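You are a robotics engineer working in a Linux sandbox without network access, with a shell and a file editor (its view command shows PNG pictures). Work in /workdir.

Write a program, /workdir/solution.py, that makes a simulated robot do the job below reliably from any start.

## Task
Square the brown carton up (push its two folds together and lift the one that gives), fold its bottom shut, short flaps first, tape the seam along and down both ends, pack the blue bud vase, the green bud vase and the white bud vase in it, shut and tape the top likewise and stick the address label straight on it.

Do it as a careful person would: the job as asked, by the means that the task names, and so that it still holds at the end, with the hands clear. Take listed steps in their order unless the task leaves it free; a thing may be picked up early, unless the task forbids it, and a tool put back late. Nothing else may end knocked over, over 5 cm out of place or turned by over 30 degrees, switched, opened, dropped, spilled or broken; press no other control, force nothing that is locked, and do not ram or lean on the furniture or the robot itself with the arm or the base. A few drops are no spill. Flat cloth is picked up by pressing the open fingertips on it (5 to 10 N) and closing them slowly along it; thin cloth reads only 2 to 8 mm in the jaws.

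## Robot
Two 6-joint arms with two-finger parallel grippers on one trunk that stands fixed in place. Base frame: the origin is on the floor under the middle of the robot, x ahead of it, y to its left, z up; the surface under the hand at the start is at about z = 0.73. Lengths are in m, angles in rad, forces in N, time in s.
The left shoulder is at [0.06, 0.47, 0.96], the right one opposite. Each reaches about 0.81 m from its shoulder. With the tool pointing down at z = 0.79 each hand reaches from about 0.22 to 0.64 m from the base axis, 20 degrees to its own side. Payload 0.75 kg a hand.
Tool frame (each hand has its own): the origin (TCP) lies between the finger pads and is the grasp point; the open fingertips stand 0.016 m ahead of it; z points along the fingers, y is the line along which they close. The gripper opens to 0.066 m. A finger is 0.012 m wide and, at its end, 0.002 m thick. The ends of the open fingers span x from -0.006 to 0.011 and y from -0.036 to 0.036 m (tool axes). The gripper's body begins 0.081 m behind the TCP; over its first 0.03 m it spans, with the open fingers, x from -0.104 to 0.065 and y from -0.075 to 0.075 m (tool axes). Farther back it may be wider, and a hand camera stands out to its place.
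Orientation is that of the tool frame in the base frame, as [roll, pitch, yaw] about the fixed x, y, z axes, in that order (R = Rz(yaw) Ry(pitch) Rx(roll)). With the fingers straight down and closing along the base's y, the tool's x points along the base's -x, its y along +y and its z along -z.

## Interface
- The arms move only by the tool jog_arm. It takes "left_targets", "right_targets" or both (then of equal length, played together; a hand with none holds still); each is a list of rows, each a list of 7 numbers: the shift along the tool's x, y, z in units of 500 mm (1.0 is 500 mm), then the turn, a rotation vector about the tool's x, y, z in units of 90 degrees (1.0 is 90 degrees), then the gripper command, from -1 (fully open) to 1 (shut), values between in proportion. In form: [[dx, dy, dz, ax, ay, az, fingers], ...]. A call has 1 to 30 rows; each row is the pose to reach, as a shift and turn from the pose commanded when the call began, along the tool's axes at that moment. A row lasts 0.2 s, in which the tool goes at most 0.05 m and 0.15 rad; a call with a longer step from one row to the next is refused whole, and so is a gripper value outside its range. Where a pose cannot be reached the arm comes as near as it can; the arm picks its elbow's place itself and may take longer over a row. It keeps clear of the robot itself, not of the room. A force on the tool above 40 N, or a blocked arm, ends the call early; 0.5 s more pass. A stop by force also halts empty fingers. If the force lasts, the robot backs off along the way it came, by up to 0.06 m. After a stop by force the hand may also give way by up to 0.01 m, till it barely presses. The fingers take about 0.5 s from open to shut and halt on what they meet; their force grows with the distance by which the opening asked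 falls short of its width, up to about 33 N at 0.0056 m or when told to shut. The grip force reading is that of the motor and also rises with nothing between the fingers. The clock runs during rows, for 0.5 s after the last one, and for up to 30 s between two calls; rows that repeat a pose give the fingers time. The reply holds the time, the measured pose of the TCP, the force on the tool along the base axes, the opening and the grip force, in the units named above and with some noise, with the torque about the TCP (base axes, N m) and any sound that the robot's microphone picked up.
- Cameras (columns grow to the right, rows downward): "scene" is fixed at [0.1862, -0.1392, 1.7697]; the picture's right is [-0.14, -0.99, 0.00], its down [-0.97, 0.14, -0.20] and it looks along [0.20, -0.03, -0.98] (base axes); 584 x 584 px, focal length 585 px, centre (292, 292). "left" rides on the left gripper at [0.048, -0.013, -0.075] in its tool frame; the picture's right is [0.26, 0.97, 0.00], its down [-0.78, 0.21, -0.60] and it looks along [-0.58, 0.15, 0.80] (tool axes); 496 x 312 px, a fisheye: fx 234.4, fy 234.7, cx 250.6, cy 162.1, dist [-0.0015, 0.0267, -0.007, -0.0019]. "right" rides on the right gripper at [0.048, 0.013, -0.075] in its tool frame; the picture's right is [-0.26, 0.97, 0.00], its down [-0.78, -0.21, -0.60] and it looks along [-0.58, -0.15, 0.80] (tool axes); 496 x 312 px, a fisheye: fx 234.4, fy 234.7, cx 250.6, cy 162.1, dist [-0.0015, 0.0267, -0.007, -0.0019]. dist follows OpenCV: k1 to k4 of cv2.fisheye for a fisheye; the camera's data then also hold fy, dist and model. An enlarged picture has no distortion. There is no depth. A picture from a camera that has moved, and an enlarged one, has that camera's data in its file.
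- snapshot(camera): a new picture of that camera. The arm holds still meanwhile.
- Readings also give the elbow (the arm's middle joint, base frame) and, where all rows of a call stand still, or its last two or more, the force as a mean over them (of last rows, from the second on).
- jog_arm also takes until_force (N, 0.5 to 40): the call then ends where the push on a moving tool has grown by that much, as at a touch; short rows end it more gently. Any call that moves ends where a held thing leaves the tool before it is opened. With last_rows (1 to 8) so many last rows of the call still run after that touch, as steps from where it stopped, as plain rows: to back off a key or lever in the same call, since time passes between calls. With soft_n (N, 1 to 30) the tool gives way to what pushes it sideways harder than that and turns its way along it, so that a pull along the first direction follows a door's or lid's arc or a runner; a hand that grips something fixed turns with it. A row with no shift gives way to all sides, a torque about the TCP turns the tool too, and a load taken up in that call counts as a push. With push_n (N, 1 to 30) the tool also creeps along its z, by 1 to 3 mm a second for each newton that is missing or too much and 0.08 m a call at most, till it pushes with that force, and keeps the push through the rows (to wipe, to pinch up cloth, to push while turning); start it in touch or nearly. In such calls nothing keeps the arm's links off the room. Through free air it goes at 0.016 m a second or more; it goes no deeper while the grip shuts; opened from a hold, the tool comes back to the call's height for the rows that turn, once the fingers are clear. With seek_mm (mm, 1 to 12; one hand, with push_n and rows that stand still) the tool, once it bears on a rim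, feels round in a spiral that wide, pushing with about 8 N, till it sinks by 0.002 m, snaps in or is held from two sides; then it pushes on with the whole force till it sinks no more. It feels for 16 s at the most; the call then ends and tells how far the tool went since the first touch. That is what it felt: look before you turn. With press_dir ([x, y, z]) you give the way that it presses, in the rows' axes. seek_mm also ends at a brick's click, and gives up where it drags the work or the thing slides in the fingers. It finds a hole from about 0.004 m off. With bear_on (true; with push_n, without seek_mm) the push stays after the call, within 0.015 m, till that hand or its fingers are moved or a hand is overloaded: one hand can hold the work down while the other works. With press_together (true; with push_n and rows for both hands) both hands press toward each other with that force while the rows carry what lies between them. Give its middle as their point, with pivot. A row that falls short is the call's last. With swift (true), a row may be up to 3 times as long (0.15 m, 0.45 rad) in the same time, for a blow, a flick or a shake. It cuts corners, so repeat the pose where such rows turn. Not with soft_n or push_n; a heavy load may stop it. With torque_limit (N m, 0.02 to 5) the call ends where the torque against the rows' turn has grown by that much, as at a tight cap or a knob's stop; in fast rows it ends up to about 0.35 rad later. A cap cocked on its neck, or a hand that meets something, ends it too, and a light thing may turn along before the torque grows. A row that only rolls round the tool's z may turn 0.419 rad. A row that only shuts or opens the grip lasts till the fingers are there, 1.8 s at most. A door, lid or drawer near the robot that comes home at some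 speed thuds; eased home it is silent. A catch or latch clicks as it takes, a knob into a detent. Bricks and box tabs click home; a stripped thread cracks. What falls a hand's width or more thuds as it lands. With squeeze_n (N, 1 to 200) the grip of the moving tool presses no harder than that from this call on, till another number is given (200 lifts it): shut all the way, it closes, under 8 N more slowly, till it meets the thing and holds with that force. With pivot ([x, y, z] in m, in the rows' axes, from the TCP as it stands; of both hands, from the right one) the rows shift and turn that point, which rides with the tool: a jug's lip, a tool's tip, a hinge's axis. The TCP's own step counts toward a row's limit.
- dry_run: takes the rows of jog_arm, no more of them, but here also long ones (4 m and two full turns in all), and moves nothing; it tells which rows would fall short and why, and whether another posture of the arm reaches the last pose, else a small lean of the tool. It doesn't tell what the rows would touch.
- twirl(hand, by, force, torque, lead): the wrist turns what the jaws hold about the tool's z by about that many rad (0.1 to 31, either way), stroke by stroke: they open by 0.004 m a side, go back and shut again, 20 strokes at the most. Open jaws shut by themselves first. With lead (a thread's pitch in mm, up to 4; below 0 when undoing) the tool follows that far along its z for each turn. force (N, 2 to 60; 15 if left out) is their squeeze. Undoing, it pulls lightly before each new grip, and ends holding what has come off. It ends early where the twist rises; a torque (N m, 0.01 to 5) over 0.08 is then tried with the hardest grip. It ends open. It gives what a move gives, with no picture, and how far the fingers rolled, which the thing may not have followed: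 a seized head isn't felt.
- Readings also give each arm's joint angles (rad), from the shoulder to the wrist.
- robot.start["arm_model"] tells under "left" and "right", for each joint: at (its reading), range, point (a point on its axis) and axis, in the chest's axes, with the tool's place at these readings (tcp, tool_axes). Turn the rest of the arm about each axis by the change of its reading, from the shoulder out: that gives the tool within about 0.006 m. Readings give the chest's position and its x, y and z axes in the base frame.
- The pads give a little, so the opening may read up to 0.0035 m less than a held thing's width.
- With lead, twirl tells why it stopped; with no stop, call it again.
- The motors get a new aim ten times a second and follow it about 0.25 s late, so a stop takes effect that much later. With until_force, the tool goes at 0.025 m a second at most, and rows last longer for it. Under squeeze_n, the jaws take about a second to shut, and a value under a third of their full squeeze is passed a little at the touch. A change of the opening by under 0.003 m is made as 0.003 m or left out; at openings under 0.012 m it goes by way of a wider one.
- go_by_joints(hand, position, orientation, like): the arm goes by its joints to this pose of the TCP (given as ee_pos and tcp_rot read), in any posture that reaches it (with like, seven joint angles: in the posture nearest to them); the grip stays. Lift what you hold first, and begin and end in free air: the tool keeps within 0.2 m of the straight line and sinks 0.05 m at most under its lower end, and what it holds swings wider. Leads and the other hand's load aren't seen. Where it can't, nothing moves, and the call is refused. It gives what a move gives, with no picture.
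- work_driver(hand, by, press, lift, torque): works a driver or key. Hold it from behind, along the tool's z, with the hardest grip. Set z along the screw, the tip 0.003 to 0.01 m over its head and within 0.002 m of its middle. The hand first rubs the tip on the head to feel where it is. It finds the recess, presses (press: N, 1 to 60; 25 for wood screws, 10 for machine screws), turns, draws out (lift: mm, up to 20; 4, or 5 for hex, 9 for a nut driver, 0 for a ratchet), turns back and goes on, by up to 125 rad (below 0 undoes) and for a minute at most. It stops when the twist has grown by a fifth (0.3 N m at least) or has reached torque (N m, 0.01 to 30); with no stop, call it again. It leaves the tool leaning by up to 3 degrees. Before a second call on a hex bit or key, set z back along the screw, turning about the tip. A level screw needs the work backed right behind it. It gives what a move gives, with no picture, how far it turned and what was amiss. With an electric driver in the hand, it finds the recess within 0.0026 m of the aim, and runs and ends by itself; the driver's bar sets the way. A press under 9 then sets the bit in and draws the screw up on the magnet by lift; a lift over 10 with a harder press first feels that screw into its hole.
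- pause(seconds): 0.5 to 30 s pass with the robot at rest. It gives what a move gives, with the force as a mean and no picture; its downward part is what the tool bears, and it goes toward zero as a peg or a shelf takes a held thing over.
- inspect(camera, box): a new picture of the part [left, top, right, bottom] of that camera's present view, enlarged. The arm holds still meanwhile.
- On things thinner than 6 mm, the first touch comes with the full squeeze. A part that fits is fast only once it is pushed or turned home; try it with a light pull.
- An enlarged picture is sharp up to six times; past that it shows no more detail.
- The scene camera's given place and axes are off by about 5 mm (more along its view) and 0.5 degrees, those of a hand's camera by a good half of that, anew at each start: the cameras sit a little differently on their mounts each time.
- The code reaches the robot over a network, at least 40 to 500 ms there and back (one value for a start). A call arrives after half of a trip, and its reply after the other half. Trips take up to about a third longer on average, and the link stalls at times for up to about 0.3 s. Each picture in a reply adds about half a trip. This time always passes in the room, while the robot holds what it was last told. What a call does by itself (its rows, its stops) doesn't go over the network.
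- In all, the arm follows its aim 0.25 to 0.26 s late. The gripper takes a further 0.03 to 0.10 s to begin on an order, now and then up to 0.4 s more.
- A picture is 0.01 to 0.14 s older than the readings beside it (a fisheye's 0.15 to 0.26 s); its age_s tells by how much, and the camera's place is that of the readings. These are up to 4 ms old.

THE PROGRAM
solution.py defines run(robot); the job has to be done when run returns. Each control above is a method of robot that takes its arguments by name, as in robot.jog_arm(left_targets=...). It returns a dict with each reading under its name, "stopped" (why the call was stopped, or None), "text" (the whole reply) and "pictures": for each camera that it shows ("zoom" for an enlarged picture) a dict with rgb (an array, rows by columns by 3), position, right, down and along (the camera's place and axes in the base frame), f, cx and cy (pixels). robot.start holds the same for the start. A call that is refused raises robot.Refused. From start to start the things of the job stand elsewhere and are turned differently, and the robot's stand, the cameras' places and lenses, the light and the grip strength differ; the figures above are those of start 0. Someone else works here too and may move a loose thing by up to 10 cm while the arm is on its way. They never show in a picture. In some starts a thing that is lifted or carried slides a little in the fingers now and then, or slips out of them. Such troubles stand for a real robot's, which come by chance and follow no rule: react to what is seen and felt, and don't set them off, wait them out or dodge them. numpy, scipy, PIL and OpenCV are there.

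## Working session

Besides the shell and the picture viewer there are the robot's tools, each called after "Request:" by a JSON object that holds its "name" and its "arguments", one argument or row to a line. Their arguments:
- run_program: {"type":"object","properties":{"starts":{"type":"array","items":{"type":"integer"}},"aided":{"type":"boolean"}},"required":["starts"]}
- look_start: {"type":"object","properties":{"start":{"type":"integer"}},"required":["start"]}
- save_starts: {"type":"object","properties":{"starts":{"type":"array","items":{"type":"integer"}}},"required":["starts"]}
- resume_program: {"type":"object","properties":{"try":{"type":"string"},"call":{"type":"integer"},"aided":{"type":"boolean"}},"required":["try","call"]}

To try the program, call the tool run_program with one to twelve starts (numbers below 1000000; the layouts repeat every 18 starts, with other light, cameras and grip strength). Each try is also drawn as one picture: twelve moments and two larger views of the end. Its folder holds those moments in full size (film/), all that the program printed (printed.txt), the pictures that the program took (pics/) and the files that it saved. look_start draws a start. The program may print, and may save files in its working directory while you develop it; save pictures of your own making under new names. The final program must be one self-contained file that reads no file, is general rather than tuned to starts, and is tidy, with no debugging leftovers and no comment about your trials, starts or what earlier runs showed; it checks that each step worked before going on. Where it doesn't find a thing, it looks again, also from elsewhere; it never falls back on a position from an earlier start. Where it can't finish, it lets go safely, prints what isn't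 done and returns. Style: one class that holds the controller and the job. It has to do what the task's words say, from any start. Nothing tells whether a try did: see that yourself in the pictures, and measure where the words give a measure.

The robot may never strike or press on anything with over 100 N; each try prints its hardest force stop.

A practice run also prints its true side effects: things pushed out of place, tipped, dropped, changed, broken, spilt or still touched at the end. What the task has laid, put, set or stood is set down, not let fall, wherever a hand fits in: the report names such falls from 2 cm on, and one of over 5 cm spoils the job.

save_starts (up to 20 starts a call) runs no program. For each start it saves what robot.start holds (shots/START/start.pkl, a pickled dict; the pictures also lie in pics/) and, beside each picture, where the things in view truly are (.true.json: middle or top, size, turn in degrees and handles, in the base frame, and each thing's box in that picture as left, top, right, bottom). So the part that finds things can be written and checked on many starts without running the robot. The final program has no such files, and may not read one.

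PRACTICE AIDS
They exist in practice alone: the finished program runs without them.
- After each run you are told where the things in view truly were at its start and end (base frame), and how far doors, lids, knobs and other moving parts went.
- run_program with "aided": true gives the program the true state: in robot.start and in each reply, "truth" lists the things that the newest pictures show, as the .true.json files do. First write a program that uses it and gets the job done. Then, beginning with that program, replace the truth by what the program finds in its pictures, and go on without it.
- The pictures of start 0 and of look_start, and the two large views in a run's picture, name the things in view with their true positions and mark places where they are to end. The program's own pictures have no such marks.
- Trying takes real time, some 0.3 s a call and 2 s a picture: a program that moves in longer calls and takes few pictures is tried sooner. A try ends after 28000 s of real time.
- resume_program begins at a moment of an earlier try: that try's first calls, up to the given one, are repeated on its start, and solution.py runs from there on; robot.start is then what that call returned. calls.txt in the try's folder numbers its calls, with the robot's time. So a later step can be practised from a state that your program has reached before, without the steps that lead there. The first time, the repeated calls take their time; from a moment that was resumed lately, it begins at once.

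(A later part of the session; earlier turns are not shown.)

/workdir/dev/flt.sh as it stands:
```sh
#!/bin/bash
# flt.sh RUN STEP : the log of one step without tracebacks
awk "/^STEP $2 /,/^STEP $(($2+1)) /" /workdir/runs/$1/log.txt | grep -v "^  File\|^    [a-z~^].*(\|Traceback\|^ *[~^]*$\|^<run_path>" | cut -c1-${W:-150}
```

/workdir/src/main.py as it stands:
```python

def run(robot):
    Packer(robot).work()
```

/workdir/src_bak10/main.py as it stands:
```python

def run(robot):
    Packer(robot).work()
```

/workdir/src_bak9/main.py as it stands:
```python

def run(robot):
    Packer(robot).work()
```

Request:
{"name": "run_program", "arguments": {
  "starts": [4048,4049,4050,4055,4059,4062]
}}

```text
start 4048: the program ran to its end; ended at 1751 s after 1120 calls; force stops 0; side effects: none; picture: runs/136_start4048/film.png
truly, at the start (base frame, m): brown carton middle [0.457, -0.114, 0.732], turned -125.0 degrees; bud vase middle [0.313, 0.179, 0.777], turned 133.0 degrees; brown carton inside top [0.422, -0.09, 0.798], turned -125.0 degrees; bud vase middle [0.384, 0.114, 0.777], turned 133.0 degrees; bud vase middle [0.405, 0.206, 0.777], turned 133.0 degrees; address label middle [0.55, 0.105, 0.805], turned -88.0 degrees; brown carton back bottom flap middle [0.316, -0.174, 0.74], turned to 0.0 degrees (shut 90.0, open 0.0); brown carton front bottom flap middle [0.39, -0.067, 0.732], turned to 0.0 degrees (shut 90.0, open 0.0); brown carton left bottom flap middle [0.413, -0.041, 0.738], turned to 0.0 degrees (shut 90.0, open 0.0); brown carton back wall middle [0.383, -0.221, 0.74], turned to 178.0 degrees (shut 90.0, open 0.0); vase board middle [0.377, 0.173, 0.736], turned -47.0 degrees; brown carton left wall middle [0.477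, -0.085, 0.738], turned to 2.0 degrees (shut 90.0, open 0.0); brown carton back top flap middle [0.45, -0.267, 0.74], turned to 0.0 degrees (shut 90.0, open 0.0); brown carton front top flap middle [0.524, -0.16, 0.732], turned to 0.0 degrees (shut 90.0, open 0.0); brown carton left top flap middle [0.54, -0.129, 0.738], turned to 0.0 degrees (shut 90.0, open 0.0); label feeder middle [0.582, 0.106, 0.767], turned -88.0 degrees
truly, at the end (base frame, m): brown carton middle [0.435, -0.118, 0.78], turned -39.0 degrees; address label middle [0.416, -0.147, 0.83], turned -129.0 degrees; brown carton left top flap middle [0.34, -0.127, 0.824], turned to 90.0 degrees (shut 90.0, open 0.0); brown carton back top flap middle [0.372, -0.197, 0.828], turned to 89.7 degrees (shut 90.0, open 0.0); brown carton back wall middle [0.351, -0.222, 0.78], turned to 90.6 degrees (shut 90.0, open 0.0); brown carton left wall middle [0.314, -0.106, 0.78], turned to 89.4 degrees (shut 90.0, open 0.0); brown carton front top flap middle [0.414, -0.144, 0.828], turned to 90.4 degrees (shut 90.0, open 0.0); brown carton right top flap middle [0.446, -0.214, 0.824], turned to 90.0 degrees (shut 90.0, open 0.0); vase board middle [0.406, 0.201, 0.736], turned -46.0 degrees; brown carton right wall middle [0.472, -0.235, 0.78], turned to 89.4 degrees (shut 90.0, open 0.0)
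truly, parts that move: brown carton back bottom flap turns from 90 (shut) to 0 (open) degrees: 0 at the start, -27 to 90.4 on the way, 90 at the end; brown carton front bottom flap turns from 90 (shut) to 0 (open) degrees: 0 at the start, -22.9 to 90.4 on the way, 90 at the end; brown carton left bottom flap turns from 90 (shut) to 0 (open) degrees: 0 at the start, 0 to 138.7 on the way, 89.6 at the end; brown carton back wall turns from 90 (shut) to 0 (open) degrees: 178 at the start, 45 to 178 on the way, 90.6 at the end; brown carton left wall turns from 90 (shut) to 0 (open) degrees: 2 at the start, 2 to 135 on the way, 89.4 at the end; brown carton back top flap turns from 90 (shut) to 0 (open) degrees: 0 at the start, -26.8 to 90.4 on the way, 89.7 at the end; brown carton front top flap turns from 90 (shut) to 0 (open) degrees: 0 at the start, -23.7 to 90.4 on the way, 90.4 at the end; brown carton left top flap turns from 90 (shut) to 0 (open) degrees: 0 at the start, 0 to 138.9 on the way, 90 at the end
end 1750.1 calls 1116 real 940 step 14 MB 233

start 4049: the program ran to its end; ended at 1883 s after 1116 calls; force stops 0; side effects: none; picture: runs/136_start4049/film.png
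truly, at the start (base frame, m): brown carton middle [0.479, -0.243, 0.732], turned -77.0 degrees; bud vase middle [0.439, 0.109, 0.777], turned -94.0 degrees; brown carton inside top [0.438, -0.253, 0.798], turned -77.0 degrees; bud vase middle [0.437, 0.205, 0.777], turned -94.0 degrees; bud vase middle [0.356, 0.157, 0.777], turned -94.0 degrees; address label middle [0.589, 0.015, 0.805], turned -88.0 degrees; brown carton left bottom flap middle [0.396, -0.226, 0.738], turned to 0.0 degrees (shut 90.0, open 0.0); brown carton left wall middle [0.472, -0.209, 0.738], turned to 2.0 degrees (shut 90.0, open 0.0); brown carton front bottom flap middle [0.4, -0.261, 0.732], turned to 0.0 degrees (shut 90.0, open 0.0); brown carton left top flap middle [0.547, -0.192, 0.738], turned to 0.0 degrees (shut 90.0, open 0.0); brown carton front top flap middle [0.559, -0.226, 0.732], turned to 0.0 degrees (shut 90.0, open 0.0); brown carton back bottom flap middle [0.428, -0.388, 0.74], turned to 0.0 degrees (shut 90.0, open 0.0); brown carton back wall middle [0.508, -0.37, 0.74], turned to 178.0 degrees (shut 90.0, open 0.0); vase board middle [0.399, 0.16, 0.736], turned 86.0 degrees; brown carton back top flap middle [0.587, -0.352, 0.74], turned to 0.0 degrees (shut 90.0, open 0.0); label feeder middle [0.621, 0.017, 0.767], turned -88.0 degrees
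truly, at the end (base frame, m): brown carton middle [0.443, -0.12, 0.78], turned -41.0 degrees; address label middle [0.423, -0.148, 0.83], turned -130.0 degrees; brown carton back top flap middle [0.379, -0.198, 0.828], turned to 89.7 degrees (shut 90.0, open 0.0); brown carton left top flap middle [0.349, -0.126, 0.824], turned to 90.0 degrees (shut 90.0, open 0.0); brown carton back wall middle [0.357, -0.223, 0.78], turned to 91.2 degrees (shut 90.0, open 0.0); brown carton left wall middle [0.324, -0.104, 0.78], turned to 88.8 degrees (shut 90.0, open 0.0); brown carton front top flap middle [0.422, -0.145, 0.828], turned to 90.4 degrees (shut 90.0, open 0.0); brown carton right top flap middle [0.452, -0.217, 0.824], turned to 90.1 degrees (shut 90.0, open 0.0); vase board middle [0.399, 0.16, 0.736], turned 86.0 degrees; brown carton right wall middle [0.477, -0.239, 0.78], turned to 88.8 degrees (shut 90.0, open 0.0)
truly, parts that move: brown carton left bottom flap turns from 90 (shut) to 0 (open) degrees: 0 at the start, 0 to 139.9 on the way, 89.6 at the end; brown carton left wall turns from 90 (shut) to 0 (open) degrees: 2 at the start, 2 to 135 on the way, 88.8 at the end; brown carton front bottom flap turns from 90 (shut) to 0 (open) degrees: 0 at the start, -14.8 to 90.5 on the way, 90 at the end; brown carton left top flap turns from 90 (shut) to 0 (open) degrees: 0 at the start, 0 to 141.1 on the way, 90 at the end; brown carton front top flap turns from 90 (shut) to 0 (open) degrees: 0 at the start, -24.1 to 90.4 on the way, 90.4 at the end; brown carton back bottom flap turns from 90 (shut) to 0 (open) degrees: 0 at the start, -31.6 to 90.6 on the way, 90 at the end; brown carton back wall turns from 90 (shut) to 0 (open) degrees: 178 at the start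, 45 to 178 on the way, 91.2 at the end; brown carton back top flap turns from 90 (shut) to 0 (open) degrees: 0 at the start, -22.1 to 90.4 on the way, 89.7 at the end
TROUBLE 9 call 637 <run_path>.Trouble: the green vase has been moved
end 1882.2 calls 1114 real 971 step 14 MB 233

start 4050: the program ran to its end; ended at 1551 s after 1013 calls; force stops 0; side effects: none; picture: runs/136_start4050/film.png
truly, at the start (base frame, m): brown carton middle [0.414, -0.231, 0.732], turned -92.0 degrees; bud vase middle [0.402, -0.038, 0.777], turned -91.0 degrees; brown carton inside top [0.372, -0.229, 0.798], turned -92.0 degrees; bud vase middle [0.395, 0.058, 0.777], turned -91.0 degrees; bud vase middle [0.316, 0.006, 0.777], turned -91.0 degrees; address label middle [0.538, -0.044, 0.805], turned -74.0 degrees; vase board middle [0.36, 0.011, 0.736], turned 89.0 degrees; brown carton left bottom flap middle [0.338, -0.193, 0.738], turned to 0.0 degrees (shut 90.0, open 0.0); brown carton front bottom flap middle [0.333, -0.228, 0.732], turned to 0.0 degrees (shut 90.0, open 0.0); brown carton left wall middle [0.416, -0.196, 0.738], turned to 2.0 degrees (shut 90.0, open 0.0); label feeder middle [0.569, -0.036, 0.767], turned -74.0 degrees; brown carton back bottom flap middle [0.327, -0.358, 0.74], turned to 0.0 degrees (shut 90.0, open 0.0); brown carton back wall middle [0.409, -0.361, 0.74], turned to 178.0 degrees (shut 90.0, open 0.0); brown carton left top flap middle [0.493, -0.199, 0.738], turned to 0.0 degrees (shut 90.0, open 0.0); brown carton front top flap middle [0.495, -0.234, 0.732], turned to 0.0 degrees (shut 90.0, open 0.0); brown carton back top flap middle [0.49, -0.364, 0.74], turned to 0.0 degrees (shut 90.0, open 0.0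)
truly, at the end (base frame, m): brown carton middle [0.441, -0.138, 0.78], turned -38.0 degrees; address label middle [0.421, -0.165, 0.83], turned -128.0 degrees; brown carton left top flap middle [0.346, -0.148, 0.824], turned to 90.0 degrees (shut 90.0, open 0.0); brown carton back top flap middle [0.38, -0.217, 0.828], turned to 89.8 degrees (shut 90.0, open 0.0); brown carton back wall middle [0.359, -0.243, 0.78], turned to 90.4 degrees (shut 90.0, open 0.0); brown carton left wall middle [0.32, -0.128, 0.78], turned to 89.6 degrees (shut 90.0, open 0.0); brown carton front top flap middle [0.421, -0.164, 0.828], turned to 90.4 degrees (shut 90.0, open 0.0); brown carton right top flap middle [0.454, -0.233, 0.824], turned to 90.1 degrees (shut 90.0, open 0.0); brown carton right wall middle [0.48, -0.253, 0.78], turned to 89.6 degrees (shut 90.0, open 0.0); vase board middle [0.361, 0.055, 0.736], turned 88.0 degrees
truly, parts that move: brown carton left bottom flap turns from 90 (shut) to 0 (open) degrees: 0 at the start, 0 to 138.7 on the way, 89.6 at the end; brown carton front bottom flap turns from 90 (shut) to 0 (open) degrees: 0 at the start, -22.5 to 90.4 on the way, 90 at the end; brown carton left wall turns from 90 (shut) to 0 (open) degrees: 2 at the start, 2 to 135 on the way, 89.6 at the end; brown carton back bottom flap turns from 90 (shut) to 0 (open) degrees: 0 at the start, -30.3 to 90.4 on the way, 90 at the end; brown carton back wall turns from 90 (shut) to 0 (open) degrees: 178 at the start, 45 to 178 on the way, 90.4 at the end; brown carton left top flap turns from 90 (shut) to 0 (open) degrees: 0 at the start, 0 to 138.4 on the way, 90 at the end; brown carton front top flap turns from 90 (shut) to 0 (open) degrees: 0 at the start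, -26.8 to 90.4 on the way, 90.4 at the end; brown carton back top flap turns from 90 (shut) to 0 (open) degrees: 0 at the start, -24.1 to 90.4 on the way, 89.8 at the end
end 1551.1 calls 1011 real 858 step 14 MB 232

start 4055: the program ran to its end; ended at 1643 s after 1097 calls; force stops 0; side effects: none; picture: runs/136_start4055/film.png
truly, at the start (base frame, m): brown carton middle [0.392, -0.125, 0.732], turned -96.0 degrees; bud vase middle [0.446, 0.205, 0.777], turned -15.0 degrees; brown carton inside top [0.351, -0.121, 0.798], turned -96.0 degrees; bud vase middle [0.352, 0.222, 0.777], turned -15.0 degrees; bud vase middle [0.383, 0.133, 0.777], turned -15.0 degrees; address label middle [0.551, 0.175, 0.805], turned -91.0 degrees; brown carton left bottom flap middle [0.319, -0.082, 0.738], turned to 0.0 degrees (shut 90.0, open 0.0); vase board middle [0.389, 0.176, 0.736], turned 165.0 degrees; brown carton left wall middle [0.396, -0.09, 0.738], turned to 2.0 degrees (shut 90.0, open 0.0); brown carton front bottom flap middle [0.312, -0.116, 0.732], turned to 0.0 degrees (shut 90.0, open 0.0); brown carton left top flap middle [0.473, -0.099, 0.738], turned to 0.0 degrees (shut 90.0, open 0.0); brown carton back bottom flap middle [0.297, -0.245, 0.74], turned to 0.0 degrees (shut 90.0, open 0.0); brown carton front top flap middle [0.473, -0.134, 0.732], turned to 0.0 degrees (shut 90.0, open 0.0); brown carton back wall middle [0.378, -0.254, 0.74], turned to 178.0 degrees (shut 90.0, open 0.0); label feeder middle [0.583, 0.174, 0.767], turned -91.0 degrees; brown carton back top flap middle [0.459, -0.264, 0.74], turned to 0.0 degrees (shut 90.0, open 0.0)
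truly, at the end (base frame, m): brown carton middle [0.437, -0.107, 0.78], turned -41.0 degrees; address label middle [0.418, -0.135, 0.83], turned -130.0 degrees; brown carton back top flap middle [0.372, -0.183, 0.828], turned to 89.8 degrees (shut 90.0, open 0.0); brown carton left top flap middle [0.342, -0.112, 0.824], turned to 90.0 degrees (shut 90.0, open 0.0); brown carton back wall middle [0.35, -0.208, 0.78], turned to 90.6 degrees (shut 90.0, open 0.0); brown carton left wall middle [0.317, -0.091, 0.78], turned to 89.4 degrees (shut 90.0, open 0.0); brown carton front top flap middle [0.415, -0.132, 0.828], turned to 90.4 degrees (shut 90.0, open 0.0); brown carton right top flap middle [0.445, -0.203, 0.824], turned to 90.0 degrees (shut 90.0, open 0.0); vase board middle [0.4, 0.215, 0.736], turned 165.0 degrees; brown carton right wall middle [0.471, -0.224, 0.78], turned to 89.4 degrees (shut 90.0, open 0.0); red tape gun middle [0.456, -0.419, 0.759], turned -16.0 degrees
truly, parts that move: brown carton left bottom flap turns from 90 (shut) to 0 (open) degrees: 0 at the start, 0 to 139.4 on the way, 89.7 at the end; brown carton left wall turns from 90 (shut) to 0 (open) degrees: 2 at the start, 2 to 135 on the way, 89.4 at the end; brown carton front bottom flap turns from 90 (shut) to 0 (open) degrees: 0 at the start, -22.1 to 90.4 on the way, 90 at the end; brown carton left top flap turns from 90 (shut) to 0 (open) degrees: 0 at the start, 0 to 138.3 on the way, 90 at the end; brown carton back bottom flap turns from 90 (shut) to 0 (open) degrees: 0 at the start, -26.1 to 90.4 on the way, 90 at the end; brown carton front top flap turns from 90 (shut) to 0 (open) degrees: 0 at the start, -24.3 to 90.4 on the way, 90.4 at the end; brown carton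 back wall turns from 90 (shut) to 0 (open) degrees: 178 at the start, 45 to 178 on the way, 90.6 at the end; brown carton back top flap turns from 90 (shut) to 0 (open) degrees: 0 at the start, -24.6 to 90.4 on the way, 89.8 at the end
end 1643.2 calls 1093 real 876 step 14 MB 232

start 4059: the program ran to its end; ended at 2108 s after 1088 calls; force stops 0; side effects: none; picture: runs/136_start4059/film.png
truly, at the start (base frame, m): bud vase middle [0.406, 0.235, 0.777], turned 1.0 degrees; brown carton inside top [0.419, -0.064, 0.798], turned -105.0 degrees; bud vase middle [0.311, 0.224, 0.777], turned 1.0 degrees; bud vase middle [0.366, 0.148, 0.777], turned 1.0 degrees; address label middle [0.553, 0.205, 0.805], turned -90.0 degrees; vase board middle [0.359, 0.191, 0.736], turned -179.0 degrees; brown carton back bottom flap middle [0.349, -0.18, 0.74], turned to 0.0 degrees (shut 90.0, open 0.0); brown carton front bottom flap middle [0.381, -0.054, 0.732], turned to 0.0 degrees (shut 90.0, open 0.0); brown carton left bottom flap middle [0.394, -0.021, 0.738], turned to 0.0 degrees (shut 90.0, open 0.0); brown carton back wall middle [0.428, -0.201, 0.74], turned to 178.0 degrees (shut 90.0, open 0.0); brown carton left wall middle [0.469, -0.041, 0.738], turned to 2.0 degrees (shut 90.0, open 0.0); label feeder middle [0.585, 0.205, 0.767], turned -90.0 degrees; brown carton back top flap middle [0.506, -0.221, 0.74], turned to 0.0 degrees (shut 90.0, open 0.0); brown carton left top flap middle [0.544, -0.06, 0.738], turned to 0.0 degrees (shut 90.0, open 0.0); brown carton front top flap middle [0.539, -0.095, 0.732], turned to 0.0 degrees (shut 90.0, open 0.0)
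truly, at the end (base frame, m): brown carton middle [0.447, -0.114, 0.78], turned -39.0 degrees; address label middle [0.431, -0.14, 0.83], turned -128.0 degrees; brown carton back top flap middle [0.385, -0.193, 0.828], turned to 89.6 degrees (shut 90.0, open 0.0); brown carton left top flap middle [0.353, -0.123, 0.824], turned to 90.0 degrees (shut 90.0, open 0.0); brown carton back wall middle [0.364, -0.219, 0.78], turned to 91.0 degrees (shut 90.0, open 0.0); brown carton left wall middle [0.327, -0.102, 0.78], turned to 89.0 degrees (shut 90.0, open 0.0); brown carton front top flap middle [0.426, -0.14, 0.828], turned to 90.4 degrees (shut 90.0, open 0.0); vase board middle [0.36, 0.19, 0.736], turned -179.0 degrees; brown carton right top flap middle [0.458, -0.211, 0.824], turned to 90.1 degrees (shut 90.0, open 0.0); brown carton right wall middle [0.484, -0.232, 0.78], turned to 89.0 degrees (shut 90.0, open 0.0); red tape gun middle [0.461, -0.394, 0.759], turned -5.0 degrees
truly, parts that move: brown carton back bottom flap turns from 90 (shut) to 0 (open) degrees: 0 at the start, -27.5 to 90.4 on the way, 90 at the end; brown carton front bottom flap turns from 90 (shut) to 0 (open) degrees: 0 at the start, -24.7 to 90.4 on the way, 90 at the end; brown carton left bottom flap turns from 90 (shut) to 0 (open) degrees: 0 at the start, 0 to 139.2 on the way, 89.6 at the end; brown carton back wall turns from 90 (shut) to 0 (open) degrees: 178 at the start, 45 to 178 on the way, 91 at the end; brown carton left wall turns from 90 (shut) to 0 (open) degrees: 2 at the start, 2 to 135 on the way, 89 at the end; brown carton back top flap turns from 90 (shut) to 0 (open) degrees: 0 at the start, -24.9 to 90.4 on the way, 89.6 at the end; brown carton left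 top flap turns from 90 (shut) to 0 (open) degrees: 0 at the start, 0 to 140.7 on the way, 90 at the end; brown carton front top flap turns from 90 (shut) to 0 (open) degrees: 0 at the start, -25.3 to 90.4 on the way, 90.4 at the end
end 2106.7 calls 1085 real 1051 step 14 MB 232

start 4062: the program ran to its end; ended at 1210 s after 848 calls; force stops 0; side effects: vase green on the floor; picture: runs/136_start4062/film.png
truly, at the start (base frame, m): brown carton middle [0.361, -0.284, 0.732], turned -46.0 degrees; bud vase middle [0.359, -0.016, 0.777], turned -98.0 degrees; brown carton inside top [0.331, -0.313, 0.798], turned -46.0 degrees; bud vase middle [0.364, 0.08, 0.777], turned -98.0 degrees; bud vase middle [0.28, 0.039, 0.777], turned -98.0 degrees; address label middle [0.491, -0.092, 0.805], turned -92.0 degrees; brown carton left wall middle [0.337, -0.258, 0.738], turned to 2.0 degrees (shut 90.0, open 0.0); brown carton left bottom flap middle [0.281, -0.312, 0.738], turned to 0.0 degrees (shut 90.0, open 0.0); brown carton front bottom flap middle [0.303, -0.34, 0.732], turned to 0.1 degrees (shut 90.0, open 0.0); brown carton left top flap middle [0.393, -0.205, 0.738], turned to 0.0 degrees (shut 90.0, open 0.0); brown carton front top flap middle [0.42, -0.228, 0.732], turned to 0.0 degrees (shut 90.0, open 0.0); brown carton back wall middle [0.451, -0.378, 0.74], turned to 178.0 degrees (shut 90.0, open 0.0); brown carton back bottom flap middle [0.392, -0.434, 0.74], turned to 0.0 degrees (shut 90.0, open 0.0); brown carton back top flap middle [0.51, -0.321, 0.74], turned to -0.2 degrees (shut 90.0, open 0.0); vase board middle [0.323, 0.038, 0.736], turned 82.0 degrees; label feeder middle [0.523, -0.093, 0.767], turned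 -92.0 degrees
truly, at the end (base frame, m): brown carton middle [0.425, -0.167, 0.78], turned -38.0 degrees; bud vase middle [0.379, -0.257, 0.77], turned 78.0 degrees; brown carton inside top [0.384, -0.219, 0.738], turned -38.0 degrees; bud vase middle [0.279, 0.039, 0.777], turned -98.0 degrees; address label middle [0.491, -0.092, 0.805], turned -92.0 degrees; brown carton left top flap middle [0.304, -0.158, 0.857], turned to -0.0 degrees (shut 90.0, open 0.0); brown carton back top flap middle [0.34, -0.279, 0.861], turned to -11.6 degrees (shut 90.0, open 0.0); brown carton left wall middle [0.304, -0.158, 0.78], turned to 89.0 degrees (shut 90.0, open 0.0); brown carton back wall middle [0.344, -0.274, 0.78], turned to 91.0 degrees (shut 90.0, open 0.0); brown carton front top flap middle [0.429, -0.162, 0.861], turned to -10.7 degrees (shut 90.0, open 0.0); brown carton left bottom flap middle [0.331, -0.178, 0.736], turned to 89.8 degrees (shut 90.0, open 0.0); brown carton back bottom flap middle [0.365, -0.247, 0.732], turned to 90.0 degrees (shut 90.0, open 0.0); brown carton right top flap middle [0.465, -0.282, 0.857], turned to 0.0 degrees (shut 90.0, open 0.0); vase board middle [0.322, 0.038, 0.736], turned 82.0 degrees; brown carton front bottom flap middle [0.404, -0.193, 0.732], turned to 90.1 degrees (shut 90.0, open 0.0); brown carton right wall middle [0.465, -0.283, 0.78], turned to 89.0 degrees (shut 90.0, open 0.0)
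truly, parts that move: brown carton left wall turns from 90 (shut) to 0 (open) degrees: 2 at the start, 2 to 135.1 on the way, 89 at the end; brown carton left bottom flap turns from 90 (shut) to 0 (open) degrees: 0 at the start, 0 to 139.4 on the way, 89.8 at the end; brown carton front bottom flap turns from 90 (shut) to 0 (open) degrees: 0.1 at the start, -20.5 to 90.5 on the way, 90.1 at the end; brown carton left top flap turns from 90 (shut) to 0 (open) degrees: 0 at the start, 0 to 0 on the way, -0 at the end; brown carton front top flap turns from 90 (shut) to 0 (open) degrees: 0 at the start, -23.3 to 2.6 on the way, -10.7 at the end; brown carton back wall turns from 90 (shut) to 0 (open) degrees: 178 at the start, 45 to 178 on the way, 91 at the end; brown carton back bottom flap turns from 90 (shut) to 0 (open) degrees: 0 at the start, -31.2 to 90.5 on the way, 90 at the end; brown carton back top flap turns from 90 (shut) to 0 (open) degrees: -0.2 at the start, -26.2 to 3.2 on the way, -11.6 at the end
TROUBLE 9 call 672 <run_path>.Trouble: the right hand has lost its hold
TROUBLE 9 call 729 <run_path>.Trouble: a vase was not found
TROUBLE 9 call 786 <run_path>.Trouble: a vase was not found
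TROUBLE 9 call 843 <run_path>.Trouble: a vase was not found
end 1209.9 calls 848 real 678 step 9 MB 233
```

```bash
cd /workdir/src; ls; cat dev/flt.sh; dev/flt.sh 136_start4062 9 | head -80
```

```text
1_base.py
2_models.py
3_vision.py
4_calibration.py
5_moves.py
6_control.py
7_find.py
8_stages.py
9_job.py
dev.py
e1.py
e2.py
e3.py
ed.py
layouts.pkl
legs.pkl
lib.py
main.py
mk.sh
mock.pkl
mock.py
near.pkl
sites.pkl
t1.py
t10.py
t11.py
t12.py
t13.py
t14.py
t15.py
t16.py
t17.py
t18.py
t19.py
t2.py
t20.py
t21.py
t22.py
t23.py
t24.py
t25.py
t26.py
t27.py
t28.py
t29.py
t3.py
t30.py
t31.py
t32.py
t33.py
t34.py
t35.py
t36.py
t37.py
t38.py
t39.py
t4.py
t40.py
t41.py
t42.py
t43.py
t44.py
t45.py
t46.py
t47.py
t48.py
t49.py
t5.py
t50.py
t51.py
t52.py
t53.py
t54.py
t55.py
t56.py
t57.py
t58.py
t59.py
t6.py
t60.py
t61.py
t7.py
t8.py
t9.py
t_util.py
wrap.py
xcat: dev/flt.sh: No such file or directory
bash: dev/flt.sh: No such file or directory
```

```bash
cd /workdir; wc -l src/[0-9]_*.py src/main.py src/dev.py
```

```text
   294 src/1_base.py
   130 src/2_models.py
   226 src/3_vision.py
    51 src/4_calibration.py
   409 src/5_moves.py
   309 src/6_control.py
   233 src/7_find.py
   652 src/8_stages.py
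   166 src/9_job.py
     3 src/main.py
   144 src/dev.py
  2617 total
```

```bash
cd /workdir; ls; ls dev; cat dev/flt.sh; dev/flt.sh 136_start4062 9 | head -90
```

```text
__pycache__
dev
pics
runs
shots
solution.py
src
src_bak1
src_bak10
src_bak2
src_bak3
src_bak4
src_bak5
src_bak6
src_bak7
src_bak8
src_bak9
start0
view
an1.py
an10.py
an11.py
an12.py
an2.py
an3.pkl
an3.py
an4.py
an5.py
an6.py
an7.py
an8.py
an9.py
core.py
e1.py
e10.py
e11.py
e12.py
e13.py
e14.py
e15.py
e16.py
e17.py
e18.py
e19.py
e2.py
e20.py
e21.py
e22.py
e23.py
e24.py
e25.py
e26.py
e27.py
e28.py
e29.py
e3.py
e30.py
e31.py
e32.py
e33.py
e34.py
e35.py
e36.py
e37.py
e38.py
e4.py
e5.py
e6.py
e7.py
e8.py
e9.py
flt.sh
hull-1.npy
hull1.npy
last.sh
lay.py
lg.sh
mk.sh
mont.py
sum.sh
tile.py
tools.py
top.py
#!/bin/bash
# flt.sh RUN STEP : the log of one step without tracebacks
awk "/^STEP $2 /,/^STEP $(($2+1)) /" /workdir/runs/$1/log.txt | grep -v "^  File\|^    [a-z~^].*(\|Traceback\|^ *[~^]*$\|^<run_path>" | cut -c1-${W:-150}
STEP 9 packing the green vase
   watch [0.0, 0.0, 0.0, 0.0]
   box [ 0.388 -0.219] [141.969  90.762   1.536 -12.857   1.186  -8.701] [] 0.8899521531100478
   vase green [1.6 1.8 0. ]
   vase green [0.6 0.8 0. ]
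   neck 0.0199
   >> 670 ['heard: thud', 'stopped in row 7 (right hand): the held thing left the tool; the commanded pose is now the measured one']
   >> 672 ['heard: thud, thud, thud, thud']
Trouble with packing the green vase: the right hand has lost its hold.
TROUBLE 9 call 672 <run_path>.Trouble: the right hand has lost its hold
ution.py", line 1357, in ferry
   l [0.18  0.252 0.982] e[-3  2 -1] F[-1 -1 -4] r [ 0.431 -0.069  0.985] e[-1  0 -1] F[10 13  2]
 [984] trouble:  
  things []
   watch [0.03, 0.0, 0.0]
   box [ 0.388 -0.219] [141.69   91.018   2.553 -12.207   0.891  -8.879] [0.88, 0.26, 0.27, 0.18, 0.16] 0.898379970544919
   packed green [0.98, 0.03, 0.12]
   packed green [0.89, 0.0, 0.12]
   packed green [0.9, 0.02, 0.37]
Trouble with packing the green vase: a vase was not found.
TROUBLE 9 call 729 <run_path>.Trouble: a vase was not found
   l [0.39  0.194 0.886] e[0 1 1] F[11 -6 -2] r [ 0.166 -0.246  0.985] e[-1 -1  0] F[2 4 0]
 [1055] trouble:  
  things []
   watch [0.0, 0.0, 0.01]
   box [ 0.388 -0.219] [141.628  90.92    2.255 -12.253   0.905  -9.052] [0.88, 0.27, 0.25, 0.17, 0.17] 0.8984034833091437
   packed green [0.99, 0.01, 0.11]
   packed green [0.92, 0.0, 0.12]
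   packed green [0.88, 0.03, 0.41]
Trouble with packing the green vase: a vase was not found.
TROUBLE 9 call 786 <run_path>.Trouble: a vase was not found
   l [0.389 0.192 0.886] e[0 0 0] F[11 -6 -3] r [ 0.165 -0.246  0.985] e[-1 -2  0] F[2 4 0]
 [1128] trouble:  
  things []
   watch [0.0, 0.0, 0.0]
   box [ 0.388 -0.219] [141.631  90.962   2.473 -12.194   0.833  -8.853] [0.88, 0.26, 0.25, 0.17, 0.18] 0.8892171344165436
   packed green [0.99, 0.01, 0.08]
   packed green [0.89, 0.0, 0.11]
   packed green [0.88, 0.02, 0.39]
Trouble with packing the green vase: a vase was not found.
TROUBLE 9 call 843 <run_path>.Trouble: a vase was not found
   l [0.389 0.192 0.886] e[0 1 0] F[ 8 -5 -4] r [ 0.166 -0.247  0.985] e[-1 -2  0] F[2 4 0]
 [1203] trouble:  
  things []
 [1210] after:  
Not done: packing the green vase, packing the white vase, folding the short top flaps, shutting and taping the top, sticking the label on, laying the 
end 1209.9 calls 848 real 678 step 9 MB 233
```

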